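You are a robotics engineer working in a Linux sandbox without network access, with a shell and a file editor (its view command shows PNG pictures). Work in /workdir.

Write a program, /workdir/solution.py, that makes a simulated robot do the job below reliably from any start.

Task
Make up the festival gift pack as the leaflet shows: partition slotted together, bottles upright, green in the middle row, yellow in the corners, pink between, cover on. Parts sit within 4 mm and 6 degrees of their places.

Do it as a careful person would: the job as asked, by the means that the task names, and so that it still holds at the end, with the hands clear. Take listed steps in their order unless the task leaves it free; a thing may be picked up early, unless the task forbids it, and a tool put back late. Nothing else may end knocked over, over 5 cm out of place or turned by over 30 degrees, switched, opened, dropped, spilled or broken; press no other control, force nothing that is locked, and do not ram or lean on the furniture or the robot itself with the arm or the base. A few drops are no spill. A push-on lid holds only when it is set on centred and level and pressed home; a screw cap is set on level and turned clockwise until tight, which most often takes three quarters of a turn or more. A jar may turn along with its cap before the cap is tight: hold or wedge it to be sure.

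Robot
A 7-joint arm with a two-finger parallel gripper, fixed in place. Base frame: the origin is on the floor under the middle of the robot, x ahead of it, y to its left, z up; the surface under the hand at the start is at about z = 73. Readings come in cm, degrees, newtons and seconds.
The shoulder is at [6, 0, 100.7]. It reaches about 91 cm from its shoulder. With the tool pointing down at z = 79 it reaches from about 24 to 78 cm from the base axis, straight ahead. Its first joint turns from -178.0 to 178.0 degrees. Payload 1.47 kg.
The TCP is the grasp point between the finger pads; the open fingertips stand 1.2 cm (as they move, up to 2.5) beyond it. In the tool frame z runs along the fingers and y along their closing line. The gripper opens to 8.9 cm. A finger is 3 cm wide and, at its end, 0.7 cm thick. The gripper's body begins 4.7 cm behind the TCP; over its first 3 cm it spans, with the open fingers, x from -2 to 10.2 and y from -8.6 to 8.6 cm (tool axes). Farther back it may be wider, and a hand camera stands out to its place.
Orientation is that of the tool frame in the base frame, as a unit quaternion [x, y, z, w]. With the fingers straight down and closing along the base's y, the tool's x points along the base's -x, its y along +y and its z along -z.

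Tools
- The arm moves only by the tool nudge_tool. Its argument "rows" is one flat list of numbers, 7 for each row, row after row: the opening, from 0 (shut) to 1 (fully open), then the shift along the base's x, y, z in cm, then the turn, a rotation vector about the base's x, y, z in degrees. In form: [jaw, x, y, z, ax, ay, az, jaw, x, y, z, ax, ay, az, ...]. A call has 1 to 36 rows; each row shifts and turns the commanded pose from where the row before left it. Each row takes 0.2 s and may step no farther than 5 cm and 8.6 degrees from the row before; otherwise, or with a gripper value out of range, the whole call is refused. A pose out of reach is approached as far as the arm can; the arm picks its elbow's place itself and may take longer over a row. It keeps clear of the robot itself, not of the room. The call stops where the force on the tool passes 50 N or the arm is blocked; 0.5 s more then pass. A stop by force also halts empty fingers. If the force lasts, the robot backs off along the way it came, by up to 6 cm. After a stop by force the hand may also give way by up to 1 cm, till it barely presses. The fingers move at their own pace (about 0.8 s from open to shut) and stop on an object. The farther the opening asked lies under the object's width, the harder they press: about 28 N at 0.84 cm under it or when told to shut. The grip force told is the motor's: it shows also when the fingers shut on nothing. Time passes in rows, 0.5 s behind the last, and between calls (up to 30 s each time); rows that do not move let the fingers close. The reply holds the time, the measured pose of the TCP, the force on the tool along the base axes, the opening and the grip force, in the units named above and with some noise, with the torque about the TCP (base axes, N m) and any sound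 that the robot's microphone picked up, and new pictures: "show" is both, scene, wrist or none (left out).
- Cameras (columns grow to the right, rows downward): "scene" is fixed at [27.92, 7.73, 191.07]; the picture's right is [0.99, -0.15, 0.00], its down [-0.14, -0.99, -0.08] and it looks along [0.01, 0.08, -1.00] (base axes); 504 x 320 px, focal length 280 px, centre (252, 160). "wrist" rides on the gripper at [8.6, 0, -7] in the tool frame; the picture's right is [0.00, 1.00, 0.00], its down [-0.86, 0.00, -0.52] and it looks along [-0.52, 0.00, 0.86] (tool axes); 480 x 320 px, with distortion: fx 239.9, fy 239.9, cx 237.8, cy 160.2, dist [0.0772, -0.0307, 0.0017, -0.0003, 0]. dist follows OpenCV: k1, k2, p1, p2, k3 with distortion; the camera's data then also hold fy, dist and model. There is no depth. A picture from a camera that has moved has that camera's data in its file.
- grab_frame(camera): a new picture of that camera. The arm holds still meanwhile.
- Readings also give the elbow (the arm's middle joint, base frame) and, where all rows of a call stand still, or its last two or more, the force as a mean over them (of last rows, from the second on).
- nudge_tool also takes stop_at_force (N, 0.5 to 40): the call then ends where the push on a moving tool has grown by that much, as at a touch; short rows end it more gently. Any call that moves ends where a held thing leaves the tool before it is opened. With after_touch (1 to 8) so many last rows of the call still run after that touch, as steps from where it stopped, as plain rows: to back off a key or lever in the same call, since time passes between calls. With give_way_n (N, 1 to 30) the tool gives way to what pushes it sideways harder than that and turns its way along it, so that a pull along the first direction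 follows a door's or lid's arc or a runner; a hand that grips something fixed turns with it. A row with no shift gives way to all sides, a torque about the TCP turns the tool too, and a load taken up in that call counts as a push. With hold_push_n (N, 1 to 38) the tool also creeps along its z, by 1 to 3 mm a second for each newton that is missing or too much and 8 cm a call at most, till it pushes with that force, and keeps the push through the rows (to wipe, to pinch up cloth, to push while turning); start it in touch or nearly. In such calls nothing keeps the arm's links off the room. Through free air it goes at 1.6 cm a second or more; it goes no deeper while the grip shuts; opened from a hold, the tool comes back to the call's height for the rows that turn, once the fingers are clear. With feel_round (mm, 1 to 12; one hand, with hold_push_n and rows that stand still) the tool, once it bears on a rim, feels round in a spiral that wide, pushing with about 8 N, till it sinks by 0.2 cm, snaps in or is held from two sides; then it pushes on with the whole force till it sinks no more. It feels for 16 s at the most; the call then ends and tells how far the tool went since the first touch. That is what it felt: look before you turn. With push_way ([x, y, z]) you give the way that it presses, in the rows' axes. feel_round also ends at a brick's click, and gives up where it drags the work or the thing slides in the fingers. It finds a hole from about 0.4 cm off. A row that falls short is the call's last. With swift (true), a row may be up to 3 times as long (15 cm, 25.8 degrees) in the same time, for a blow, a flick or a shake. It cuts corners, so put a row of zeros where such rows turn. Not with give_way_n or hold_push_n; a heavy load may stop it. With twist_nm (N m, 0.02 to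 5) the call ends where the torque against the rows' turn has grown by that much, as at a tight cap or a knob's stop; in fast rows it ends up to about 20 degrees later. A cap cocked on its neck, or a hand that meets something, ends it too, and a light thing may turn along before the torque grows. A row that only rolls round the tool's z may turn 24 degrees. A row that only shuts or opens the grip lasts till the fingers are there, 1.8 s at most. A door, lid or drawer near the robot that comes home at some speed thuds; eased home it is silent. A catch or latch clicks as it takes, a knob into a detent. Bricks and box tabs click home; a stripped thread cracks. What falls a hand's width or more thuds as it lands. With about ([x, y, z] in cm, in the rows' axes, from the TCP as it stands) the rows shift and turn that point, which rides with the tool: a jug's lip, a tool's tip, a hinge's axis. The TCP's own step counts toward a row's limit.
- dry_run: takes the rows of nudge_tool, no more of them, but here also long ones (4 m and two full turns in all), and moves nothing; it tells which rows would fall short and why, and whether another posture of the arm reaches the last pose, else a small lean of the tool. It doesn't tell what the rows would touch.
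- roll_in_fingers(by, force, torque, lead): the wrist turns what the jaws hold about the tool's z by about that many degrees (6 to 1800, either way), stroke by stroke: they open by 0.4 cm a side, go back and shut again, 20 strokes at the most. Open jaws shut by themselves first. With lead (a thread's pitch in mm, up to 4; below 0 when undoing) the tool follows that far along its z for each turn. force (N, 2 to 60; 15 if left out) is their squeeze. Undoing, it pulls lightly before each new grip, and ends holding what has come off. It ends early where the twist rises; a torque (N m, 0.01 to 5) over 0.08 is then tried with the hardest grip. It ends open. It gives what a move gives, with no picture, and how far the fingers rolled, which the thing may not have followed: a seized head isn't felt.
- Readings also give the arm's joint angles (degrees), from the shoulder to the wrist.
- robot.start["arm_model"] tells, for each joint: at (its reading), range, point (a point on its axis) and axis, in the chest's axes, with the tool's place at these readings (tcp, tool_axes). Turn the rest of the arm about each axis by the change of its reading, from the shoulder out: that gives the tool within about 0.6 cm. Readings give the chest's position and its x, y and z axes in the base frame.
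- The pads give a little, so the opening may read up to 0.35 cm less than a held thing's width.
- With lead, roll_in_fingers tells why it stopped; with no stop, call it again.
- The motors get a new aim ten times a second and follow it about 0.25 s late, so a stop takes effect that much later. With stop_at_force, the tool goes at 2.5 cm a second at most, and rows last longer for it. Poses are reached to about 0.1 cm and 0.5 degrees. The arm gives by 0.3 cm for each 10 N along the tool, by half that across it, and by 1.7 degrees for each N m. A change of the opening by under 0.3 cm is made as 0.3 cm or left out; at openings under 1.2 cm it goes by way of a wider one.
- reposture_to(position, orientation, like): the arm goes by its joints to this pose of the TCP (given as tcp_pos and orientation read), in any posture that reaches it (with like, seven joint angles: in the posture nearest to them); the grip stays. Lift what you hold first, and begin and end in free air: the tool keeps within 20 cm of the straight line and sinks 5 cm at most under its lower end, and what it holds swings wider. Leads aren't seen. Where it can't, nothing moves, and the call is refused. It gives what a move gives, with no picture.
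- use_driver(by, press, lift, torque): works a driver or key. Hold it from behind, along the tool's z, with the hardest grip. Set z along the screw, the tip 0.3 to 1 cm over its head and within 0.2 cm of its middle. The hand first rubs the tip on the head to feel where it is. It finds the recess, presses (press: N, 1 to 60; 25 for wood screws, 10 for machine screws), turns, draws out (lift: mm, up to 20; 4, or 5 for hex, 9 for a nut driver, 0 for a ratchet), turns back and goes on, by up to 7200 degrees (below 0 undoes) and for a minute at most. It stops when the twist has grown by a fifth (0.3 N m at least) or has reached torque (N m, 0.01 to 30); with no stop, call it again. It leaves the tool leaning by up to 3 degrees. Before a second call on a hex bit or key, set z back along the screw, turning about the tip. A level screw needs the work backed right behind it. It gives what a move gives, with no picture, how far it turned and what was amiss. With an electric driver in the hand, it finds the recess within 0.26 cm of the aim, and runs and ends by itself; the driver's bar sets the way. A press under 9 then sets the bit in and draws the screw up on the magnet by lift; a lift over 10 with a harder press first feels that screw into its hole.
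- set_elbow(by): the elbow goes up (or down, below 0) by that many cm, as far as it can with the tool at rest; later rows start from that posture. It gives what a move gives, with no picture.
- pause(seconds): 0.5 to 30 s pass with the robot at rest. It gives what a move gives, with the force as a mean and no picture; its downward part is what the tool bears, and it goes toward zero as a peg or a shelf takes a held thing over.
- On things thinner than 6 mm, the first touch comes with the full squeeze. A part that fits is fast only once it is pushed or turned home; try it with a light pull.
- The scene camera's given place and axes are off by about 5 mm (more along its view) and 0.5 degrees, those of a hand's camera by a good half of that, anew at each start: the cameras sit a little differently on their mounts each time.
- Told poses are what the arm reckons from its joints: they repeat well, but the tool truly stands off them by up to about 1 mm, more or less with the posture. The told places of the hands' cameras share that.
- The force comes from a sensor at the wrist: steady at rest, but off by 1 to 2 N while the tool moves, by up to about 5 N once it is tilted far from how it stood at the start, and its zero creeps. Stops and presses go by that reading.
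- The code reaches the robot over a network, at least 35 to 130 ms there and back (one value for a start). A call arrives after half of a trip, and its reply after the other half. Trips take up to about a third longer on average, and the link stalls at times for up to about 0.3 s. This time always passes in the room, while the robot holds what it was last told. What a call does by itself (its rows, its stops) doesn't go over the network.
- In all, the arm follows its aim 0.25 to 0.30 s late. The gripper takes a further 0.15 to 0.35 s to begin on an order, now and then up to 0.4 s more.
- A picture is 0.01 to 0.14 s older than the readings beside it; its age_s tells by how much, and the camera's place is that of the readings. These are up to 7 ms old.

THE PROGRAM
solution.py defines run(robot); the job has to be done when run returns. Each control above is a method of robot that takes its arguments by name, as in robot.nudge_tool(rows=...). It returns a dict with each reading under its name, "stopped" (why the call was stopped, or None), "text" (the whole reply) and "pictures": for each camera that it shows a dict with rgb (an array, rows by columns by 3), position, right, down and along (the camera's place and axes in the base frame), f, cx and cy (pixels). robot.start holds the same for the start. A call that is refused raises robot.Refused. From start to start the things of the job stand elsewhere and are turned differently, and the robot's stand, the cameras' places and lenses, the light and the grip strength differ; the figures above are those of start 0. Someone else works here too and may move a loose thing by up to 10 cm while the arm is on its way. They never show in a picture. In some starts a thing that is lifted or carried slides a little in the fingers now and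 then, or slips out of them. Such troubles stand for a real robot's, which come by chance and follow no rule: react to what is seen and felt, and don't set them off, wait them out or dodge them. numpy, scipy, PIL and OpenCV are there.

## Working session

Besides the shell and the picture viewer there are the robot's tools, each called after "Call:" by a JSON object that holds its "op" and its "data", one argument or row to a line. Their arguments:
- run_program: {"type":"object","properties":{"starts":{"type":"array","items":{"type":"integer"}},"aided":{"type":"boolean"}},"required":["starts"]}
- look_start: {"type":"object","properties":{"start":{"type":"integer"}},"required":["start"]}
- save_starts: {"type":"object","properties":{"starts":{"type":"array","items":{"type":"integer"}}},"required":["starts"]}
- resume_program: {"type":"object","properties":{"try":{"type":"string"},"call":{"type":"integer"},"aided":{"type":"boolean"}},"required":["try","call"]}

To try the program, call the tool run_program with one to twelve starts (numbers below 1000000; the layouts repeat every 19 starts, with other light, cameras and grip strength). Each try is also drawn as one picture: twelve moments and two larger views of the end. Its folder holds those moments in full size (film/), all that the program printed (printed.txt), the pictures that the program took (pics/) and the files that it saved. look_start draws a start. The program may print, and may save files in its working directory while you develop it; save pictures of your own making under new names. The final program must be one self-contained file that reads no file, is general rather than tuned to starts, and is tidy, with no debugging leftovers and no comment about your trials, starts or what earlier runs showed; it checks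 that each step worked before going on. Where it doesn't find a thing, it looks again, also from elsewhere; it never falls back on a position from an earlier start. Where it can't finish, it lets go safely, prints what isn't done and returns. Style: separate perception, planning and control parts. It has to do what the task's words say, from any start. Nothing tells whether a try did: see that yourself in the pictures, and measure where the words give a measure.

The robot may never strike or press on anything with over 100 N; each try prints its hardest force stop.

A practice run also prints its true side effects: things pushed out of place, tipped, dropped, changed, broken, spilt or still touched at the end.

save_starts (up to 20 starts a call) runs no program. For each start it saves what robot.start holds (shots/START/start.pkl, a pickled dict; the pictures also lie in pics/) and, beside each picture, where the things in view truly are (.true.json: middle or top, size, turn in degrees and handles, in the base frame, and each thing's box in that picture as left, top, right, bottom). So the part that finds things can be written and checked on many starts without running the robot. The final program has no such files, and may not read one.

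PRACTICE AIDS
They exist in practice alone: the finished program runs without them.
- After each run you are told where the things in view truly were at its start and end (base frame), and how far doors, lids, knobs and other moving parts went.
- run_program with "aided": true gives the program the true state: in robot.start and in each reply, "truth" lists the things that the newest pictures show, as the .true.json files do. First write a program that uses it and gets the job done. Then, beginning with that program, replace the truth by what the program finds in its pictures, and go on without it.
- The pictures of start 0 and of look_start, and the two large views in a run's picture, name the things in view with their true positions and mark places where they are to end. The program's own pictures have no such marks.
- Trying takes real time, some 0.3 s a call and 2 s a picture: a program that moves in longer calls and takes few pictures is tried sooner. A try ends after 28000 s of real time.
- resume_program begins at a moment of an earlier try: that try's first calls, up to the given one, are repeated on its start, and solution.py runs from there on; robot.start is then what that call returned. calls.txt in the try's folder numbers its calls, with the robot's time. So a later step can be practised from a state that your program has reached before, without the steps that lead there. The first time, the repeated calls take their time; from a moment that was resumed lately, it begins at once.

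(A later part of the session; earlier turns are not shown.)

```bash
cd /workdir && cat src/a_head.py src/c_plan.py
```

```text
"""Makes up the festival gift pack: partition, twelve bottles, cover.

Lengths are in cm, angles in degrees, forces in N. A pose is a 4 x 4 matrix in
the base frame. A part's own frame sits in the middle of its top face, with x
along its length and z up.
"""
import contextlib
import functools
import itertools
import math
from dataclasses import dataclass, replace

import cv2
import numpy as np
from scipy.ndimage import gaussian_filter1d, map_coordinates
from scipy.optimize import least_squares
from scipy.spatial.transform import Rotation

# =============================================================================
# The parts and the hand
# =============================================================================
TABLE_Z = 73.0                  # first guess; the base gives the true height
BOARD = 0.8                     # thickness of the boards that the parts wait on
BOARD_HALF = (13.0, 15.0)       # of the board with the rack and the cover
RACK_ON_BOARD = 9.4             # from its middle, toward the table's edge
COMB = 1.5                      # height of the rack's teeth

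BASE_HEIGHT = 6.0               # the base's frame is level with its gold lip
BASE_DEPTH = 5.2
LIP_HALF = (10.45, 7.8)
LIP_SECTION = np.array([[0, 0], [0, -1.0], [0.3, 0], [0.6, -0.45], [0.6, -1.0]])
LEDGE_DEPTH = 1.0               # the cover stands on the ledge round the lip
PITCH = 5.3                     # from cell to cell

STRIP_COUNT = 5
STRIP_HEIGHT = 6.0
STRIP_THICKNESS = 0.3
STRIP_SPACING = 2.3             # in the rack
STRIP_TOPS = {                  # the stretches of each strip's upper edge
    'long': [(-10.25, -5.8), (-4.8, -0.5), (0.5, 4.8), (5.8, 10.25)],
    'short': [(-7.55, 7.55)],
}
STRIP_LENGTH = {'long': 20.7, 'short': 15.4}
STRIP_SLOTS = {                 # their middles, along the strip and up from its centre
    'long': [(-PITCH, 1.5), (0, 1.5), (PITCH, 1.5)],
    'short': [(-PITCH / 2, -1.5), (PITCH / 2, -1.5)],
}

BOTTLES_PER_COLOUR = 4
BOTTLE_HEIGHT = 12.4
BOTTLE_RADIUS = 2.25
CAP_HEIGHT = 1.8
CAP_RADIUS = 1.41               # at the rim of its top
CAP_ROUNDING = 0.1              # how far that rim lies under the top
BOTTLE_PROFILE = ([0, CAP_HEIGHT, 2.2, 5.0, BOTTLE_HEIGHT], [1.5, 1.5, 1.3, BOTTLE_RADIUS, BOTTLE_RADIUS])
LABEL = (6.2, 10.2)             # from and to which depth under the top it reaches
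COLOURS = ('green', 'pink', 'yellow')

COVER_HEIGHT = 9.0
COVER_HALF = (11.45, 8.8)
RIBBON_HALF_WIDTH = 1.1
KNOB_RADIUS = 1.85
KNOB_HEIGHT = 2.5

FULL_GAP = 8.88
FINGER_HALF_WIDTH = 1.5
FINGER_PROFILE = ([0, 0.85, 0.9, 4.3, 7.1],             # distances from its tip,
                  [0.75, 0.75, 1.42, 1.42, 4.4],        # its thickness there
                  [FINGER_HALF_WIDTH] * 2 + [1.0] * 3)  # and half its width
FINGERTIP = 2.45                # how far nearly shut fingers reach beyond the TCP


# =============================================================================
# Geometry
# =============================================================================
def frame(position=(0, 0, 0), yaw=0.0, turn=None):
    """The pose at a position, turned by yaw about z or by a Rotation."""
    pose = np.eye(4)
    if turn is None:
        turn = Rotation.from_euler('z', yaw, degrees=True)
    pose[:3, :3] = turn.as_matrix()
    pose[:3, 3] = position
    return pose


def small_move(six):
    """The pose for a shift and a rotation vector."""
    return frame(six[:3], turn=Rotation.from_rotvec(six[3:], degrees=True))


def small_moves(sixes):
    """The poses for an array of shifts and rotation vectors."""
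    poses = np.tile(np.eye(4), (len(sixes), 1, 1))
    poses[:, :3, :3] = Rotation.from_rotvec(sixes[:, 3:], degrees=True).as_matrix()
    poses[:, :3, 3] = sixes[:, :3]
    return poses


def rolled(angle):
    """The turn about x."""
    return small_move((0, 0, 0, angle, 0, 0))


def shifted(pose, shift):
    """The pose moved along the base's axes."""
    return frame(shift) @ pose


def raised(pose, height):
    return shifted(pose, (0, 0, height))


def inverse(pose):
    return np.linalg.inv(pose)


def transform(pose, points):
    return np.asarray(points, float) @ pose[:3, :3].T + pose[:3, 3]


def rotation_of(pose):
    return Rotation.from_matrix(pose[:3, :3])


def yaw_of(pose):
    """The yaw, taken from the y axis so that a lean about y doesn't change it."""
    return math.degrees(math.atan2(-pose[0, 1], pose[1, 1]))


def yaw_along(pose):
    """The yaw, taken from the x axis so that a roll about x doesn't change it."""
    return math.degrees(math.atan2(pose[1, 0], pose[0, 0]))


def tilt_of(pose):
    return math.degrees(math.acos(min(1.0, abs(pose[2, 2]))))


def roll_of(pose):
    """How far a pose is turned about its own x axis."""
    return math.degrees(math.atan2(pose[2, 1], pose[2, 2]))


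def wrap(angle, period=360.0):
    return (angle + period / 2) % period - period / 2


def normalised(vectors):
    return vectors / (np.linalg.norm(vectors, axis=-1, keepdims=True) + 1e-9)


def unit(angle):
    """The level unit vector at an angle from x."""
    return np.array([math.cos(math.radians(angle)), math.sin(math.radians(angle)), 0.0])


def nearest_way_round(pose, yaw):
    """The pose of a part whose two ends are alike, named so that its yaw is nearest to the one given."""
    return pose @ frame(yaw=180 * round(wrap(yaw - yaw_of(pose)) / 180))


def levelled(pose):
    return frame(pose[:3, 3], yaw_along(pose))


def apart(a, b):
    """The level distance between two poses."""
    return float(np.linalg.norm(a[:2, 3] - b[:2, 3]))


# =============================================================================
# Planning: where the parts go
# =============================================================================
CARRY_HEIGHT = 15.0             # of a carried part's underside, over the table


@dataclass
class Handling:
    """What the hand has to know of a kind of part."""
    height: float
    width: float                # between the shut fingers
    opening: float              # to take it and to let it go, clear of its neighbours
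    lift: float                 # how far it has to rise straight up from where it waits
    entry: float                # how far over its seat it can first touch the pack
    slide: float                # how far it may have slid down in the fingers unseen


STRIP = Handling(STRIP_HEIGHT, STRIP_THICKNESS, opening=0.95, lift=7.5, entry=6.0, slide=1.5)
FLAT_STRIP = Handling(STRIP_THICKNESS, STRIP_HEIGHT, opening=6.9, lift=8.0, entry=1.5, slide=1.5)
BOTTLE = Handling(BOTTLE_HEIGHT, 2.9, opening=3.8, lift=14.2, entry=6.0, slide=1.5)
FALLEN_BOTTLE = replace(BOTTLE, width=2 * BOTTLE_RADIUS, opening=6.2)
COVER = Handling(COVER_HEIGHT, 3.55, opening=6.0, lift=5.0, entry=8.2, slide=0.35)


@dataclass(eq=False)
class Place:
    """Where a part ends up, in the base's frame."""
    kind: str                   # 'long' or 'short' for a strip, a bottle's colour, or 'cover'
    pose: np.ndarray

    @property
    def handling(self):
        return STRIP if self.kind in STRIP_TOPS else BOTTLE if self.kind in COLOURS else COVER

    @property
    def name(self):
        return self.kind + (' strip' if self.handling is STRIP else ' bottle' if self.handling is BOTTLE else '')

    @property
    def drop(self):
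        """From the carrying height down to the seat."""
        return CARRY_HEIGHT + self.handling.height - BASE_HEIGHT - self.pose[2, 3]

    def rises(self, part, base):
        """How far a part has to rise to the carrying height: straight up, and in all."""
        whole = (base @ self.pose)[2, 3] + self.drop - part[2, 3]
        return min(self.handling.lift, whole), whole


STANDING_ON_COVER = frame((0, COVER_HALF[1] - 2.0, STRIP_HEIGHT))       # a strip's pose, in the cover's frame


def lies_flat(strip):
    return 45 < abs(roll_of(strip)) < 135


def face_of(strip):
    """The frame in the middle of a lying strip, with z out of its upper face."""
    return strip @ frame((0, 0, -STRIP_HEIGHT / 2)) @ rolled(-math.copysign(90, roll_of(strip)))


def jutting_from_cover(strip):
    """The pose, in the cover's frame, in which a lying strip's upper edge juts out toward the robot."""
    return frame((0, COVER_HALF[1] + 2.2, STRIP_THICKNESS / 2)) @ rolled(-90) @ frame(yaw=180 * (roll_of(strip) > 0))


def toppled(top, axis):
    """The pose of a bottle with its top at a point, named so that its y is level and its x points upward."""
    pitch = math.degrees(math.acos(axis[2]))
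    return frame(top, math.degrees(math.atan2(-axis[1], -axis[0]))) @ small_move((0, 0, 0, 0, -pitch, 0))


def leaflet():
    """The places in the order in which they are filled."""
    def strips(kind, spots, yaw):
        return [Place(kind, frame((x * PITCH, y * PITCH, STRIP_HEIGHT - BASE_DEPTH), yaw)) for x, y in spots]

    def bottles(colour, columns, rows):
        return [Place(colour, frame((x * PITCH, y * PITCH, BOTTLE_HEIGHT - BASE_DEPTH))) for y in rows for x in columns]

    return (strips('long', [(0, 0.5), (0, -0.5)], 0)
            + strips('short', [(0, 0), (1, 0), (-1, 0)], 90)
            + bottles('green', (-0.5, 0.5, -1.5, 1.5), (0,))
            + bottles('pink', (-0.5, 0.5), (1, -1))
            + bottles('yellow', (-1.5, 1.5), (1, -1))
            + [Place('cover', frame((0, 0, COVER_HEIGHT - LEDGE_DEPTH)))])


# =============================================================================
# Planning: poses and paths of the hand
# =============================================================================
TRAVEL_HEIGHT = 25.0            # of the empty hand, over the table
MARGIN = 0.15                   # between the hand and what it passes
UPRIGHT_CAMERA = 29.0           # the lean at which the camera looks straight down
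LEANS = range(-24, 25, 8)       # with which a strip can be held


def hand(position, heading, lean=0.0, roll=0.0):
    """A pose of the tool with the fingers down.

    The camera looks along the heading; a lean swings the fingertips toward the camera's side, a roll sideways.
    """
    turn = Rotation.from_euler('ZXY', [heading, roll, lean], degrees=True) * Rotation.from_quat([0, 1, 0, 0])
    return frame(position, turn=turn)


def at_least(pose, z):
    return raised(pose, max(0.0, z - pose[2, 3]))


def eased(count):
    """Shares of a way, in at least count steps, that begin and end slowly."""
    t = np.linspace(0, 1, max(1, math.ceil(count)) + 1)[1:]
    return t * t * (3 - 2 * t)


def between(start, goal, shares):
    turn = (rotation_of(goal) * rotation_of(start).inv()).as_rotvec()
    return [frame(start[:3, 3] + share * (goal[:3, 3] - start[:3, 3]),
                  turn=Rotation.from_rotvec(share * turn) * rotation_of(start)) for share in shares]


def separation(start, goal):
    """The distance and the angle between two poses."""
    return (np.linalg.norm(goal[:3, 3] - start[:3, 3]),
            math.degrees((rotation_of(goal) * rotation_of(start).inv()).magnitude()))


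def straight(start, goal, pace):
    """An eased straight path; pace is the mean length of a step."""
    length, turn = separation(start, goal)
    return between(start, goal, eased(max(length / pace, turn / 5.0)))


def steady(start, goal, pace):
    """A straight path in even steps."""
    length, turn = separation(start, goal)
    count = max(1, math.ceil(max(length / pace, turn / 8.5)))
    return between(start, goal, np.arange(1, count + 1) / count)


def cheapest_first(options):
    return [option for _, option in sorted(options, key=lambda pair: pair[0])]


def holds_along(kind):
    return np.linspace(-1, 1, 11) * (STRIP_LENGTH[kind] / 2 - 0.9)


@functools.lru_cache
def hand_points(opening):
    """Points all over the fingers, the space between them and the front of the gripper's body, in the tool's frame."""
    knots, thicknesses, widths = FINGER_PROFILE
    backs = np.union1d(knots, np.arange(4.3, 7.1, 0.4))
    fingers = [(x * width, y * (opening / 2 + thickness), FINGERTIP - back)
               for back, thickness, width in zip(backs, np.interp(backs, knots, thicknesses), np.interp(backs, knots, widths))
               for x in (-1, 0, 1) for y in np.linspace(-1, 1, 25)]
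    body = itertools.product((-2, 2, 6, 10.2), np.linspace(-1, 1, 7) * min(8.6, opening / 2 + 5.2), (-4.7, -7.7))
    return np.array(fingers + list(body))


@dataclass
class Grip:
    """How the hand takes a part from above."""
    turn: float                 # the hand's heading in the part's frame
    lean: float
    depth: float                # of the middle of the fingertips, under the part's top
    opening: float
    along: float = 0.0          # from the part's middle
    aside: float = 0.0
    askew: float = 0.0          # the hand's roll about the part's x axis
    lead_in: tuple = ()         # the grips by way of which the open fingers come in

    def pose(self, part):
        tips = hand((self.along, self.aside, -self.depth), self.turn, self.lean)
        return part @ rolled(self.askew) @ tips @ frame((0, 0, -FINGERTIP))

    def way_in(self, part):
        return [grip.pose(part) for grip in (*self.lead_in, self)]

    def hover(self, part, height):
        """The pose from which the fingers set out."""
        first = (*self.lead_in, self)[0]
        return replace(first, depth=first.depth - height).pose(part)

    def held(self, part, tool):
        """The part's pose in the tool's frame, once the fingers have centred it and turned it their way."""
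        held = inverse(tool) @ part @ rolled(self.askew)
        held[1, 3] = 0.0
        return held

    def skewed(self, askew):
        """The grip with the hand rolled about a strip's upper edge, and opened so far that the strip still fits."""
        slant = (self.depth + FINGER_HALF_WIDTH * abs(math.sin(math.radians(self.lean)))) * math.tan(math.radians(askew))
        return replace(self, askew=askew, aside=self.aside - slant / 2, opening=self.opening + abs(slant))


class HeadOnGrip(Grip):
    """A grip to which the hand comes along its fingers, however the part lies."""

    def hover(self, part, height):
        return self.pose(part) @ frame((0, 0, -height))


class Obstacles:
    """Things that stand in the hand's way, each given by the pose and the half sizes of its top."""

    def __init__(self, blocks):
        self.inverses = inverse(np.array([pose for pose, _ in blocks]))
        self.halves = np.array([half for _, half in blocks])

    def gaps(self, points):
        """How far each of some points keeps from them all."""
        points = self.inverses[:, :3, :3] @ points.T + self.inverses[:, :3, 3:]
        return np.maximum((np.abs(points[:, :2]) - self.halves[..., None]).max(1), points[:, 2]).min(0)

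    def room(self, pose, opening):
        return self.gaps(transform(pose, hand_points(opening))).min()

    def choose(self, grips, part):
        """The first grip that leaves the hand room enough, else the one that leaves it most; None if all collide."""
        best, most = None, -0.03
< truncated lines 393-415 >
...ist = self.points[[1, 3, 5]]
        self.arm_length = np.linalg.norm(elbow - self.shoulder) + np.linalg.norm(wrist - elbow)
        x, y, z = transform(inverse(self.tool), wrist)
        self.wrist_back, self.wrist_side = -z, math.hypot(x, y)

    # ---- the arm's reach -----------------------------------------------------
    def bearing(self, position):
        return math.degrees(math.atan2(position[1] - self.shoulder[1], position[0] - self.shoulder[0]))

    def radius(self, position):
        return math.hypot(*(position[:2] - self.shoulder[:2]))

    def around(self, bearing, radius, z):
        return np.array([*self.shoulder[:2], z]) + radius * unit(bearing)

    def homeward(self, position):
        """The heading at which the camera looks back at the robot and the last joint is centred."""
        return self.bearing(position) + 180

    def twist(self, pose):
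        return wrap(yaw_of(pose) - self.homeward(pose[:3, 3]))

    def spare_reach(self, pose):
        """How far the arm is from being stretched out."""
        flange = transform(pose, (0, 0, -self.wrist_back)) - self.shoulder
        along = flange @ pose[:3, 2]
        across = math.sqrt(flange @ flange - along ** 2)
        return self.arm_length - math.hypot(along, across - self.wrist_side)

    def strain(self, poses):
        """How badly a set of poses suits the arm; 0 is best."""
        return max(10 * max(0.0, 4.0 - self.spare_reach(p)) + 0.03 * abs(self.twist(p))
                   + max(0.0, abs(self.twist(p)) - 120) for p in poses)

    def within_reach(self, pose):
        """The pose, drawn toward the robot as far as the arm needs."""
        while self.spare_reach(pose) < 1.5 and self.radius(pose[:3, 3]) > 35:
            pose = shifted(pose, -unit(self.bearing(pose[:3, 3])))
        return pose

    def forward(self, angles):
        pose = self.tool
        for point, axis, change in list(zip(self.points, self.axes, angles - self.angles))[::-1]:
            pose = frame(point, turn=Rotation.from_rotvec(axis * change, degrees=True)) @ frame(-point) @ pose
        return pose

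    def posture(self, pose):
        """Joint angles for a pose, with the elbow up."""
        def errors(angles):
            miss = inverse(pose) @ self.forward(angles)
            return np.r_[miss[:3, 3], 20 * rotation_of(miss).as_rotvec(), 0.05 * angles[2]]
        guess = [self.bearing(pose[:3, 3]), 10, 0, 100, 0, 70, -self.twist(pose)]
        return least_squares(errors, guess, ftol=1e-3, max_nfev=15).x

    def swing(self, start, goal, pace):
        """An eased path round the robot's axis that keeps the last joint within its range."""
        def parts(pose):
            position = pose[:3, 3]
            lean = (rotation_of(pose) * rotation_of(hand((0, 0, 0), yaw_of(pose))).inv()).as_rotvec(degrees=True)
            lean = Rotation.from_euler('z', -yaw_of(pose), degrees=True).apply(lean)
            return np.r_[self.bearing(position), self.radius(position), position[2], self.twist(pose), lean]

        def pose_at(values):
            position = self.around(*values[:3])
            lean = frame(turn=Rotation.from_rotvec(values[4:], degrees=True))
            return frame(position, self.homeward(position) + values[3]) @ lean @ hand((0, 0, 0), 0)

        first, change = parts(start), parts(goal) - parts(start)
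        length = np.linalg.norm([math.radians(change[0]) * max(first[1], first[1] + change[1]), *change[1:3]])
        turn = np.linalg.norm([change[0] + change[3], *change[4:]])
        return [pose_at(first + change * share) for share in eased(max(length / pace, turn / 5.0))]

    # ---- where to look from --------------------------------------------------
    def station(self, point, distance, heading=None, lean=UPRIGHT_CAMERA, roll=0.0):
        """The tool's pose that puts a point in the middle of the picture, as nearly as the arm can."""
        pose = hand((0, 0, 0), self.homeward(point) if heading is None else heading, lean, roll)
        return self.within_reach(shifted(pose, point - transform(pose @ self.camera.mount, (0, 0, distance))))

    def stations_round(self, point, distance, heading=None):
        """Stations for a search: straight over a point, then farther off and on all sides."""
        turned = frame(point, self.bearing(point))
        return [self.station(transform(turned, (outward, aside, 0)), distance + farther, heading)
                for outward, aside, farther in ((0, 0, 0), (0, 7, 2), (0, -7, 2), (-9, 0, 8),
                                                (0, 15, 12), (9, 0, 12), (0, -15, 12))]

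    def stations_aslant(self, point, heading=None):
        """Stations that show a point from above and aslant from four sides."""
        return [self.station(point, 30, heading, lean, roll)
                for lean, roll in ((UPRIGHT_CAMERA, 0), (22, 27), (0, 0), (22, -27), (52, 0))]

    def stations_over_base(self, over, base):
        """Stations from which the base shows past a part that is carried at the pose over."""
        eye = (over @ self.camera.mount)[:3, 3]
        heading = frame(yaw=yaw_of(over))
        shift = base[:3, 3] - transform(heading, (11 * (1 - tilt_of(over) / 35), 0, 0)) - eye
        shift[2] = max(0.0, base[2, 3] + 28 - eye[2])
        return [over] + [self.within_reach(shifted(over, shift + transform(heading, offset)))
                         for offset in ((0, 0, 0), (-6, 0, 8), (-3, 9, 8), (-3, -9, 8))]

    # ---- how to take a part and put it down ----------------------------------
    def way_round(self, place, base, held):
        """The turn about the upright with which a held part goes into its place most easily, and the strain."""
        over = raised(base @ place.pose, place.drop)
        turns = [self.homeward(over[:3, 3]) - yaw_of(over @ inverse(held))] if place.handling is BOTTLE else [0, 180]
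        return min((self.strain([over @ frame(yaw=turn) @ inverse(held)]), turn) for turn in turns)[::-1]

    def effort(self, grip, part, place, base):
        pose = grip.pose(part)
        return (0.15 * abs(grip.lean) + self.strain([pose, raised(pose, place.rises(part, base)[0])])
                + self.way_round(place, base, grip.held(part, pose))[1])

    def easiest(self, grips, part, place, base):
        return min(grips, key=lambda grip: self.effort(grip, part, place, base))

    def strip_grip(self, part, place, base, turns=(0, 180)):
        return self.easiest([Grip(turn, lean, 1.7, STRIP.opening) for turn in turns for lean in LEANS], part, place, base)

    def rack_grips(self, part, place, base):
        """Grips for a strip in the rack, best first. In some the open fingers come in askew and push it aside."""
        plain, options = self.strip_grip(part, place, base), []
        for depth, straddle, askew, aside in itertools.product((1.7, 1.15, 0.85), (0.65, 1.15, 1.7), range(-21, 22, 7),
                                                               (0, 0.1, -0.1, 0.25, -0.25, 0.4, -0.4, 0.55, -0.55)):
            astride = replace(plain, depth=min(straddle, depth), aside=aside)
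            entry = replace(astride, aside=np.clip(aside / 2, -0.2, 0.2)).skewed(askew)
            options.append((0.1 * abs(askew) + 3 * abs(aside) - depth - 0.5 * astride.depth,
                            replace(astride, depth=depth, opening=entry.opening, lead_in=(entry, astride))))
        return cheapest_first(options)

    def face_grips(self, part, kind, cover):
        """Grips over the upper edge of a fallen strip, best first."""
        options = []
        rolls = {np.clip(roll_of(part), -60, 60), *range(-60, 61, 10)}
        for turn, lean, roll in itertools.product((0, 180), LEANS, rolls):
            plain, askew = Grip(turn, lean, 1.7, STRIP.opening), roll - roll_of(part)
            if abs(askew) < 45:
                cost = 0.2 * self.effort(plain.skewed(askew), part, Place(kind, STANDING_ON_COVER), cover) + 0.1 * abs(askew)
                options += [(cost + 0.2 * abs(along) - 2 * depth + 3 * abs(aside),
                             replace(plain, depth=depth, along=along, aside=aside).skewed(askew))
                            for along in holds_along(kind) for depth in (1.7, 1.15, 0.75) for aside in (0, 0.15, -0.15)]
        return (grip for grip in cheapest_first(options) if self.reaches(grip, part))

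    def edge_grips(self, face, kind, rest):
        """Grips across the width of a lying strip that is to be laid down near the pose rest, best first.

        The more level the hand, the better its lower finger catches an edge that rests on the table.
        """
        options, slope = [], roll_of(face)
        for turn, lean, roll in itertools.product((0, 180), LEANS, np.arange(0, abs(slope) + 4, 7)):
            askew = math.copysign(roll, slope) - slope
            rise, span = STRIP_HEIGHT * abs(math.sin(math.radians(askew))), STRIP_HEIGHT * math.cos(math.radians(askew))
            if abs(askew) < 26:
                for along in holds_along(kind):
                    grip = Grip(turn, lean, rise / 2 + 0.1, span + 0.9, along, askew=askew)
                    strain = self.strain([grip.pose(face), replace(grip, askew=0).hover(rest, 5)])
                    options.append((0.5 * abs(lean) + 0.6 * roll + abs(along) + strain, grip))
        return (grip for grip in cheapest_first(options) if self.reaches(grip, face))

    def freeing_shift(self, face, kind, obstacles, board):
        """The shortest shift that brings a lying strip flat onto the table, with room to pinch it; None if none does."""
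        flat = levelled(raised(face, board[2, 3] - BOARD + STRIP_THICKNESS / 2 - face[2, 3]))
        edges = transform(flat, np.array([(x, y, 0) for x in np.linspace(-0.5, 0.5, 11) for y in (-0.5, 0.5)])
                          * (STRIP_LENGTH[kind], STRIP_HEIGHT, 0))
        least = np.minimum(obstacles.gaps(edges), 0.0) - 0.4
        pinches = [Grip(turn, lean, 0.1, FLAT_STRIP.opening + 0.6, along)
                   for turn in (0, 180) for lean in (0, 16, -16) for along in holds_along(kind)[::2]]
        for length, angle in itertools.product((1.5, 3, 4.5, 6, 8, 11, 14), range(0, 360, 15)):
            shift = length * unit(yaw_of(flat) + angle)
            gaps = np.array([obstacles.gaps(edges + share * shift) for share in (0.25, 0.5, 0.75, 1)])
            goal = shifted(flat, shift)
            on_table = transform(inverse(board), goal[:3, 3])[1] < BOARD_HALF[1] + 5
            if on_table and (gaps > least).all() and gaps[-1].min() > -0.1:
                if any(self.reaches(grip, goal) and obstacles.room(grip.pose(goal), grip.opening) > MARGIN for grip in pinches):
                    return shift
        return None

    def touching_grips(self, face, kind, shift):
        """Ways to set the shut fingertips on a lying strip so as to shift it, best first."""
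        grips = [Grip(turn, lean, -0.8, 0.0, along) for turn in range(0, 360, 90) for lean in LEANS for along in holds_along(kind)]
        return cheapest_first([(0.3 * abs(grip.lean) + abs(grip.along)
                                + self.strain([grip.pose(face), grip.pose(shifted(face, shift))]), grip) for grip in grips])

    def reaches(self, grip, part):
        return min(self.spare_reach(grip.hover(part, 10)), self.spare_reach(raised(grip.pose(part), STRIP.lift))) > 0.5

    def spot_on_cover(self, cover, poses, held):
        """Of some poses on the cover, also moved along it, the one that a held part gets to most easily."""
        spots = [(0.1 * abs(x), cover @ frame((x, 0, 0)) @ pose) for pose in poses for x in (0, 4, -4, 8, -8)]
        return cheapest_first([(cost + self.strain([raised(spot @ inverse(held), 5)]), spot) for cost, spot in spots])[0]

    def bottle_grip(self, part, place, base):
        """The fingertips stay above the cap's lower edge, where they could catch as they open."""
        turn = self.homeward(part[:3, 3]) - yaw_of(part)
        return self.easiest([Grip(turn, lean, CAP_HEIGHT - 0.25, BOTTLE.opening) for lean in range(0, 31, 6)], part, place, base)

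    def body_grips(self, part, leans):
        """Grips round the body of a fallen bottle that keep its cap clear of the palm, best first."""
        options = []
        for lean, roll, depth in itertools.product(leans, range(-24, 25, 12), np.arange(5.5, 11.0)):
            along, across, _ = unit(abs(lean))
            if depth * abs(along) + CAP_RADIUS < 5.5:
                cost = 0.7 * abs(depth - 7.5) + 0.3 * max(0, lean - 72) + 0.1 * abs(roll)
                for reach, opening in itertools.product((1.3, 0.8), (FALLEN_BOTTLE.opening, 5.4)):
                    x, y, _ = -reach * across * unit(roll)
                    options.append((cost - 2 * reach, HeadOnGrip(roll + 180 * (lean < 0), lean, depth + reach * along, opening, x, y)))
        return self.feasible(options, part)

    def righting_grips(self, part):
        """Grips with which a fallen bottle can be stood up: by the cap while it only leans, else by the body."""
        by_cap = [(0.05 * abs(lean), HeadOnGrip(turn, lean, CAP_HEIGHT - 0.25, 4.6))
                  for turn in (0, 180) for lean in range(-18, 31, 6) if tilt_of(part) < 50]
        return self.feasible(by_cap, part) + self.body_grips(part, range(60, 91, 6))

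    def feasible(self, options, part):
        """Of some (cost, grip) pairs, the grips that the arm can get to, best first."""
        poses = [grip.pose(part) for _, grip in options]
        return cheapest_first([(cost + 0.1 * tilt_of(pose) + self.strain([pose]), grip) for (cost, grip), pose in zip(options, poses)
                               if self.reaches(grip, part) and abs(self.twist(pose)) < 160 and pose[2, 2] < -0.7])

    def spot_on_crate(self, crate, held):
        """The pose in which a held bottle lies on the crate, side-on to the robot."""
        axes = [unit(self.bearing(crate) + turn) for turn in (90, -90)]
        spots = [toppled(crate + axis * BOTTLE_HEIGHT / 2 + [0, 0, BOTTLE_RADIUS], axis) for axis in axes]
        return min(spots, key=lambda spot: self.strain([spot @ inverse(held)]))

    def cover_grip(self, part, place, base):
        """The fingers meet two of the knob's ten lobes and stay just off the top."""
        return self.easiest([Grip(turn, lean, -0.45 - FINGER_HALF_WIDTH * math.sin(math.radians(lean)), COVER.opening)
                             for turn in range(0, 360, 36) for lean in range(0, 37, 6)], part, place, base)

    def way_out(self, grip, part, place, base):
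        """The corners of the way from a grip up to the carrying height; the wide cover also comes in, past the leaflet."""
        start = grip.pose(part)
        lifted, clear = (raised(start, rise) for rise in place.rises(part, base))
        clear = self.within_reach(clear)
        position = clear[:3, 3]
        inward = max(0.0, self.radius(position) - self.radius(base[:3, 3]) - 4) if place.handling is COVER else 0.0
        return [start, lifted, clear, shifted(clear, -inward * unit(self.bearing(position)))]
```

```bash
cd /workdir && sed -n 218,248p src/c_plan.py; sed -n 1,430p src/d_ctl.py
```

```text
        return self.gaps(transform(pose, hand_points(opening))).min()

    def choose(self, grips, part):
        """The first grip that leaves the hand room enough, else the one that leaves it most; None if all collide."""
        best, most = None, -0.03
        for grip in grips:
            if self.room(grip.pose(part), grip.opening) > most:
                poses = grip.way_in(part) + [grip.hover(part, height) for height in (1, 3, 6, 10)]
                room = min(self.room(pose, grip.opening) for pose in poses)
                if room > MARGIN:
                    return grip
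                if room > most:
                    best, most = grip, room + 0.02
        return best


class Planner:
    """Chooses poses and paths that suit the arm."""

    def __init__(self, start, camera):
        model = start['arm_model']
        chest = np.array(start['chest position'], float)
        self.camera = camera
        self.angles = np.array(model['at'], float)
        self.axes = np.array(model['axis'], float)
        self.points = np.array(model['point'], float) + chest
        self.tool = frame(np.array(model['tcp']) + chest, turn=Rotation.from_matrix(np.transpose(model['tool_axes'])))
        self.shoulder, elbow, wrist = self.points[[1, 3, 5]]
        self.arm_length = np.linalg.norm(elbow - self.shoulder) + np.linalg.norm(wrist - elbow)
        x, y, z = transform(inverse(self.tool), wrist)
        self.wrist_back, self.wrist_side = -z, math.hypot(x, y)
# =============================================================================
# Control: the arm
# =============================================================================
class Mishap(Exception):
    """A step went wrong in a way that another attempt may mend."""


class OutOfReach(Mishap):
    """The arm fell short of its aim."""


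class NotYet(Exception):
    """A step has to wait till other parts are out of the way."""


class GiveUp(Exception):
    """The job can't be carried on."""


@dataclass
class Load:
    """The part in the fingers."""
    handling: Handling
    held: np.ndarray            # its pose in the tool's frame
    way: list                   # the tool's poses by which it came from where it waited


class Arm:
    """Moves the tool along paths and keeps the latest readings."""

    def __init__(self, robot, camera, planner):
        self.robot, self.camera, self.planner = robot, camera, planner
        self.reply = robot.start
        self.aim = self.pose    # the pose that the arm was last told to hold
        self.opening = self.gap
        self.load = None

    @property
    def pose(self):
        return tool_pose(self.reply)

    @property
    def gap(self):
        return self.reply['finger_gap']

    @property
    def force(self):
        return np.array(self.reply.get('mean force', self.reply['wrist_force']), float)

    def follow(self, path, opening=None, rest=0, look=False, **options):
        """Runs through a path's poses, then stands for rest rows. Tells whether it touched nothing."""
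        if opening is not None:
            self.opening = opening
        path = list(path) + [path[-1]] * rest
        while path:
            rows = self.next_rows(path)
            if look and not path:
                options['show'] = 'wrist'
            self.reply = self.robot.nudge_tool(rows=rows, **options)
            self.take_stock(settled=rest >= 2 and not path)
            if self.reply['stopped']:
                if 'stop_at_force' in options:
                    return False
                raise Mishap(f"the arm was stopped: {self.reply['stopped']}")
        return True

    def next_rows(self, path):
        """Takes as much off the front of a path as one call can run, and moves the aim there."""
        rows = []
        while path and len(rows) < 36:
            steps = steady(self.aim, path[0], 4.9)
            turn = (rotation_of(steps[0]) * rotation_of(self.aim).inv()).as_rotvec(degrees=True)
            rows.append([min(1.0, self.opening / FULL_GAP), *(steps[0][:3, 3] - self.aim[:3, 3]), *turn])
            self.aim = steps[0]
            if len(steps) == 1:
                path.pop(0)
        return [float(value) for row in rows for value in row]

    def take_stock(self, settled):
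        """Brings the aim into line with the readings, and notices if the load is gone."""
        length, turn = separation(self.aim, self.pose)
        if turn > (0.6 if settled else 2.0):
            self.aim = self.pose
        elif self.reply['stopped'] or length > (0.13 if settled else 0.8):
            note('resync', length) if not self.reply['stopped'] else None
            self.aim = frame(self.pose[:3, 3], turn=rotation_of(self.aim))
        if self.load and self.gap < self.load.handling.width / 2:
            self.load = None
            raise Mishap('the part slipped out of the fingers')
        if length > 1.5 and not self.reply['stopped']:
            raise OutOfReach('the arm fell short of its aim')

    def glide(self, goal, pace=2.5, **options):
        self.follow(straight(self.aim, goal, pace), **options)

    def swing(self, goal, pace=2.8, **options):
        self.follow(self.planner.swing(self.aim, goal, pace), **options)

    def rise(self, z):
        """Goes up to a height: straight at first, then as the arm's reach allows."""
        if self.aim[2, 3] < z - 0.5:
            free = raised(self.aim, min(6.0, z - self.aim[2, 3]))
            top = self.planner.within_reach(at_least(free, z))
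            try:
                self.follow(straight(self.aim, free, 1.5) + straight(free, top, 2.5))
            except OutOfReach:
                self.glide(top)

    def travel(self, goal):
        """Takes the empty hand through free air, and brings the elbow back up."""
        try:
            self.reply = self.robot.reposture_to(position=goal[:3, 3].tolist(),
                                                 orientation=rotation_of(goal).as_quat().tolist(),
                                                 like=self.planner.posture(goal).tolist())
        except self.robot.Refused:
            self.swing(goal)
        else:
            self.aim = goal
            self.take_stock(settled=False)

    def view_from(self, pose, opening=None):
        self.swing(pose, 2.2 if self.load else 2.8, opening=opening, rest=2, look=True)
        return self.view()

    def view(self):
        """What the wrist camera showed at the end of the last move."""
        return View(self.camera, self.reply)

    def touches(self, goal, force, pace=0.4):
        """Creeps toward a goal. Tells whether it met something on the way."""
        return not self.follow(steady(self.aim, goal, pace), stop_at_force=force)

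    def creep(self, goal):
        """Creeps to a goal, trying once more after a touch. Tells whether it got there, or very nearly."""
        return any(not self.touches(goal, 5.0) or separation(self.pose, goal)[0] < 0.7 for _ in range(2))

    def lower_into(self, seat, slide):
        """Lowers the load till it stands, at most slide over the seat, and presses it home. Tells whether it could."""
        tare, below = self.force, raised(seat, -0.5)
        for _ in range(8):
            top = at_least(below, self.aim[2, 3])
            near = raised(below, min(top[2, 3] - below[2, 3], 0.9))
            if self.follow([top] + steady(top, near, 0.35) + steady(near, below, 0.15), stop_at_force=3.5):
                return False
            note('down', self.pose[:3, 3] - seat[:3, 3])
            if self.pose[2, 3] - seat[2, 3] < slide:
                return self.press(raised(below, -0.2), tare)
            if not self.ease_past(tare):
                return False
            below[:2, 3] = self.aim[:2, 3]
        return False

    def press(self, goal, tare):
        """Presses the load down lightly, and eases off again. Tells whether it was borne."""
        if self.touches(goal, 7.0, 0.15):
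            return True
        borne = self.force[2] - tare[2] > 3.0
        self.follow([raised(self.aim, self.pose[2, 3] - self.aim[2, 3])])
        return borne

    def ease_past(self, tare):
        """Presses lightly on what the load has caught on and yields sideways. Tells whether it came free."""
        step = np.array([0, 0, -0.12])
        for _ in range(7):
            self.follow([shifted(self.aim, step)], rest=3)
            push = self.force - tare
            note('  press', self.pose[:3, 3], push, self.reply['torque'])
            if step[2] < 0 and push[2] < 0.7 and np.linalg.norm(push[:2]) < 1.0:
                return True
            step = np.r_[np.clip(0.06 * push[:2], -0.1, 0.1), -0.12 if push[2] < 2.8 else 0.0 if push[2] < 4.0 else 0.08]
        return False

    def let_go(self):
        opening, self.load = self.load.handling.opening, None
        try:
            self.follow([self.aim], opening, rest=3)
        except Mishap:          # a stop halts the fingers too
            self.follow([self.aim], opening, rest=3)


# =============================================================================
# Control: looking for things
# =============================================================================
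class Lookout:
    """Takes the camera about and keeps track of where things are."""

    def __init__(self, arm, places):
        self.arm, self.camera, self.planner = arm, arm.camera, arm.planner
        self.cells = [place for place in places if place.handling is BOTTLE]
        self.table = TABLE_Z
        self.base = self.rack = self.cover = None
        self.crate = None       # the middle of the board that the bottles wait on
        self.racked = []        # (kind, pose) of the strips that were last seen in the rack
        self.slotted = []       # the places that hold their strips
        self.waiting = []       # (colour, pose) of the bottles that aren't packed yet
        self.packed = {}        # for each cell that holds its bottle, the bottle's pose in the base's frame
        self.twists = itertools.cycle((0, 30, -30))     # each count of the bottles is made from other sides

    @property
    def bottles(self):
        """(colour, pose) of all of the bottles that are known to stand."""
        return self.waiting + [(cell.kind, self.base @ pose) for cell, pose in self.packed.items()]

    def lacks(self, colour):
        return sum(other == colour for other, _ in self.bottles) < BOTTLES_PER_COLOUR

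    def point(self, position, height):
        return np.array([*position[:2], self.table + height])

    def fly_over(self, pose):
        """Takes the empty hand over the top of everything till it is above a pose."""
        self.arm.rise(self.table + TRAVEL_HEIGHT)
        self.arm.travel(self.planner.within_reach(at_least(pose, self.table + TRAVEL_HEIGHT)))

    def go_to(self, pose, opening):
        self.fly_over(pose)
        self.arm.swing(pose, opening=opening, rest=2)

    def visit(self, stations, opening=None):
        """Takes the empty hand to each station, and yields the views."""
        self.fly_over(stations[0])
        for station in stations:
            try:
                yield self.arm.view_from(station, opening)
            except OutOfReach:
                yield self.arm.view_from(self.arm.aim)

    def survey(self):
        """Looks along the table till it has seen the base, the cover, the strips and the bottles."""
        self.arm.rise(self.table + 39)
        views, caps, racks = [], [], []
        for bearing in (40, 0, 80, -40, 20, 60, 120, -20, 100):
            station = self.planner.station(self.planner.around(bearing, 56, self.table), 54)
            view, = self.visit([station], FULL_GAP)
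            views.append(view)
            self.camera.balance([seen.raw for seen in views])
            if self.base is None and (found := find_base(view, self.table + BASE_HEIGHT)):
                self.base = found.pose
            if self.cover is None and (found := find_cover(view, self.table + BOARD + COVER_HEIGHT)):
                self.cover = found.pose
            if found := find_rack(view, self.table + BOARD + STRIP_HEIGHT):
                racks.append(found)
            caps += [f.pose[:3, 3] for _, f in find_caps([view], *view.footprint(self.table + BOARD + BOTTLE_HEIGHT))]
            if len(views) >= 3 and self.base is not None and self.cover is not None and racks and len(caps) >= 10:
                self.rack = max(racks, key=lambda rack: rack[0])[1]
                self.crate = np.median([cap for cap in caps if apart(frame(cap), self.base) > 15] or caps, 0)
                return
        raise GiveUp('not all of the parts could be found')

    def calibrate(self):
        """Learns the camera's true seat and the table's height from the empty base."""
        for _ in range(3):
            centre, stations = self.base[:3, 3], []
            for twist, lean, distance, aside in ((0, 0, 33, 0), (80, 0, 33, 7), (80, 29, 29, -7), (0, 29, 27, 0),
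                                                 (-80, 29, 29, 7), (-80, 0, 33, -7), (0, 15, 34, 9)):
                heading = self.planner.homeward(centre) + twist
                stations.append(self.planner.station(centre + aside * unit(heading + 90), distance, heading, lean))
            found = calibrate(self.camera, list(self.visit(stations)), self.base)
            note('calibrated', self.camera.correction, found)
            if found.holds(0.85):
                self.base, self.table = found.pose, found.pose[2, 3] - BASE_HEIGHT
                return
            self.camera.correction = np.zeros(6)
            self.seek_base()
        raise GiveUp('the base could not be measured')

    # ---- the base ------------------------------------------------------------
    def fit_base(self, views, guess):
        """The base's fit near a guess, allowing for all that is known to hide it."""
        load = self.arm.load
        through_cover = load is not None and load.handling is COVER
        for view in views:
            view.bottles = [pose for _, pose in self.waiting]
            if through_cover:
                view.cover = view.tool @ load.held
            elif load and load.handling is BOTTLE:
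                view.bottles.append(view.tool @ load.held)
        caps = self.packed.values()
        shape = CapShape([cap[:3, 3] for cap in caps]) if through_cover else BaseShape(caps)
        found = fit(views, shape, guess, (0.5, 0.5, 0, 0, 0, 2))
        note('base', found)
        return found

    def update_base(self, views):
        """Measures the base where it was, or wherever else the last view shows it. Tells whether it could."""
        def sure(candidate):
            return candidate.holds(0.5, 30) and candidate.doubt[:2].max() < 0.04

        found = self.fit_base(views, self.base)
        if not sure(found) and (elsewhere := find_base(views[-1], self.base[2, 3], yaw_of(self.base), self.packed.values())):
            found = self.fit_base(views[-1:], raised(elsewhere.pose, self.base[2, 3] - elsewhere.pose[2, 3]))
        if sure(found):
            self.base = found.pose
        return sure(found)

    def seek_base(self):
        stations = self.planner.stations_round(self.base[:3, 3], 34)
        if not any(self.update_base([view]) for view in self.visit(stations, FULL_GAP)):
            raise GiveUp('the base could not be found again')

    def in_base(self, pose):
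        return (np.abs(transform(inverse(self.base), pose[:3, 3])[:2]) < LIP_HALF).all()

    # ---- the parts that wait -------------------------------------------------
    def board(self):
        """The middle of the top of the board with the rack and the cover; its y axis points to the table's edge."""
        rack = frame(self.point(self.rack[:3, 3], BOARD), yaw_of(self.rack))
        return nearest_way_round(rack, yaw_of(self.cover)) @ frame((0, -RACK_ON_BOARD, 0))

    def neighbours(self, strip):
        return [(kind, pose) for kind, pose in self.racked if is_another(1.0, strip, [pose])]

    def obstacles(self, part, floor=BOARD + COMB):
        """What stands round a part, and a floor at a height over the table."""
        strips = self.neighbours(part) + [(place.kind, self.base @ place.pose) for place in self.slotted]
        walls = [(self.base @ frame(unit(90 * side) * (LIP_HALF[side % 2] + 0.5), 90 * side), (0.5, LIP_HALF[1 - side % 2] + 1.0))
                 for side in range(4)]
        bottles = [(raised(frame(pose[:3, 3], yaw), -depth), (half, 0.45 * half)) for _, pose in self.bottles
                   for depth, half in ((0, CAP_RADIUS + 0.3), (3.0, BOTTLE_RADIUS)) for yaw in range(0, 180, 45)
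                   if apart(pose, part) < 30]
        return Obstacles([(frame(self.point(part[:3, 3], floor)), (99, 99)), (raised(self.board(), -0.4), BOARD_HALF),
                          (self.cover, COVER_HALF), (raised(self.cover, KNOB_HEIGHT), (KNOB_RADIUS,) * 2)] + walls + bottles
                         + [(pose, (STRIP_LENGTH[kind] / 2, STRIP_THICKNESS / 2)) for kind, pose in strips])

    def standing_strips(self, kind):
        """Yields the poses of the strips of a kind in the rack, in the order in which they are best taken."""
        centre = self.point(self.rack[:3, 3], BOARD + STRIP_HEIGHT)
        heading = yaw_of(nearest_way_round(self.rack, self.planner.homeward(centre)))
        for k, view in enumerate(self.visit(self.planner.stations_round(centre, 24, heading), FULL_GAP)):
            half, turn = (6, 6) if k == 0 else (14, 30)
            self.racked = [strip for strip in find_strips(view, frame(centre, heading), (half, half), turn)
                           if not self.in_base(strip[1])]
            note('strips', self.racked)
            if len(self.racked) == STRIP_COUNT:
                self.rack = frame(np.median([pose[:3, 3] for _, pose in self.racked], 0), yaw_of(self.racked[0][1]))
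            for pose in sorted((pose for other, pose in self.racked if other == kind), key=lambda pose: -apart(pose, self.cover)):
                close = self.arm.view_from(self.planner.station(pose[:3, 3], 21, yaw_of(pose)))
                found = fit([close], StripShape(kind), pose, (0.5, 0.5, 0, 0, 0, 2), (0.3, 0.15))
                note('strip', found)
                if found.holds(0.4):
                    yield found.pose

    def seek_fallen_strip(self, kind, count):
        """The pose of a strip that has fallen; None if count of its kind stand in the rack, or if none is found."""
        rack, base = self.rack[:3, 3], self.base[:3, 3]
        known = None
        for spot in (rack, (rack + base) / 2, base):
            views = list(self.visit(self.planner.stations_aslant(self.point(spot, 4)), FULL_GAP))
            guesses = []
            if known is None:
                standing, askew = sort_rack(views, frame(self.point(rack, BOARD + STRIP_HEIGHT), yaw_of(self.rack)))
                note('standing', count, ' '.join(k for k, _ in standing))
                if sum(other == kind for other, _ in standing) >= count:
                    return None
                hidden = [strip for strip in self.racked if all(apart(strip[1], pose) > 1.2 for _, pose in standing)]
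                self.racked = standing + hidden
                known = [pose for _, pose in self.racked] + [self.base @ place.pose for place in self.slotted]
                guesses = [(0.0, pose) for other, pose in askew if other == kind]
            guesses = [(score, pose) for score, pose in find_fallen_strips(views, kind, self.table) if score > 0.3] + guesses
            note('fallen', guesses)
            for pose in [pose for score, pose in guesses if is_another(score, pose, known)][:3]:
                middle = transform(pose, (0, 0, -STRIP_HEIGHT / 2))
                heading = self.planner.homeward(middle) + wrap(yaw_along(pose) - self.planner.homeward(middle), 180)
                score, pose = measure_strip(list(self.visit(self.planner.stations_aslant(middle, heading))), kind, pose)
                if pose is not None and is_another(score, pose, known):
                    return pose
        return None

    def count_bottles(self):
        """Lists the upright bottles that aren't packed, looking from more sides while some are missing."""
        crate = frame(self.point(self.crate, BOARD + BOTTLE_HEIGHT))
        heading = self.planner.homeward(self.crate) + next(self.twists)
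        views, self.waiting = [], []
        for view in self.visit(self.planner.stations_round(crate[:3, 3] + 10 * unit(heading), 38, heading), FULL_GAP):
            views.append(view)
            if len(views) < 3:
                continue
            for colour, found in find_caps(views[-3:], crate, (40, 40)):
                near = apart(found.pose, crate) < 23 or apart(found.pose, self.base) < 17
                if near and all(apart(found.pose, pose) > 3.5 for _, pose in self.bottles):
                    self.waiting.append((colour, found.pose))
            note('bottles', [(c, p[:3, 3]) for c, p in self.waiting])
            if not any(self.lacks(colour) for colour in COLOURS):
                break

    def locate_crate(self):
        """Counts the bottles while the crate is full, each time round the middle of those found before."""
        for _ in range(3):
            self.count_bottles()
            if self.waiting:
                self.crate = np.mean([pose[:3, 3] for _, pose in self.waiting], 0)
            if len(self.waiting) >= len(self.cells):
                return

    def seek_stray_bottle(self, colour):
        """The pose of a bottle of a colour that the count has missed, or None."""
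        standing = [pose for other, pose in self.bottles if other == colour]

        def maps_of(spot):
            stations = self.planner.stations_aslant(self.point(spot, max(8.0, spot[2] - self.table)))
            return [BottleMap(view, colour, standing) for view in self.visit(stations, FULL_GAP)]

        crate, base = self.point(self.crate, 0), self.point(self.base[:3, 3], 0)
        outward = 12 * unit(self.planner.bearing(crate))
        for spot in ((crate + base) / 2, crate, base, crate + outward, crate - 0.7 * outward, 1.4 * crate - 0.4 * base,
                     self.point(self.cover[:3, 3], 17)):
            maps = maps_of(spot)
            score, pose = find_fallen_bottle(maps, self.point(spot, 0))
            note('stray', colour, score, transform(pose, (0, 0, -6.2)), pose)
            if score > 0.5:
                middle = transform(pose, (0, 0, -BOTTLE_HEIGHT / 2))
                score, pose = find_fallen_bottle(maps + maps_of(middle), self.point(middle, 0))
                note('stray2', colour, score, transform(pose, (0, 0, -6.2)), pose)
                axis = transform(pose, np.outer(np.linspace(-2, -10, 5), (0, 0, 1)))
                if score > 0.6 and self.obstacles(pose, floor=0.0).gaps(axis).min() > 0.5:
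                    return toppled(pose[:3, 3], pose[:3, 2])
        return None

    def next_bottle(self, colour):
        """Strikes the bottle of a colour that is nearest to the base off the list, and returns its pose."""
        choices = [k for k, (other, _) in enumerate(self.waiting) if other == colour]
        if not choices:
            raise NotYet(f'no {colour} bottle can be got at')
        return self.waiting.pop(min(choices, key=lambda k: apart(self.waiting[k][1], self.base)))[1]

    def seek_cover(self):
        """Measures the cover, whether it still waits or lies on the pack. Tells whether it could."""
        heights = (BOARD + COVER_HEIGHT, BASE_HEIGHT - LEDGE_DEPTH + COVER_HEIGHT)
        stations = [self.planner.stations_round(self.point(pose[:3, 3], height), 26)
                    for pose, height in zip((self.cover, self.base), heights)]
```

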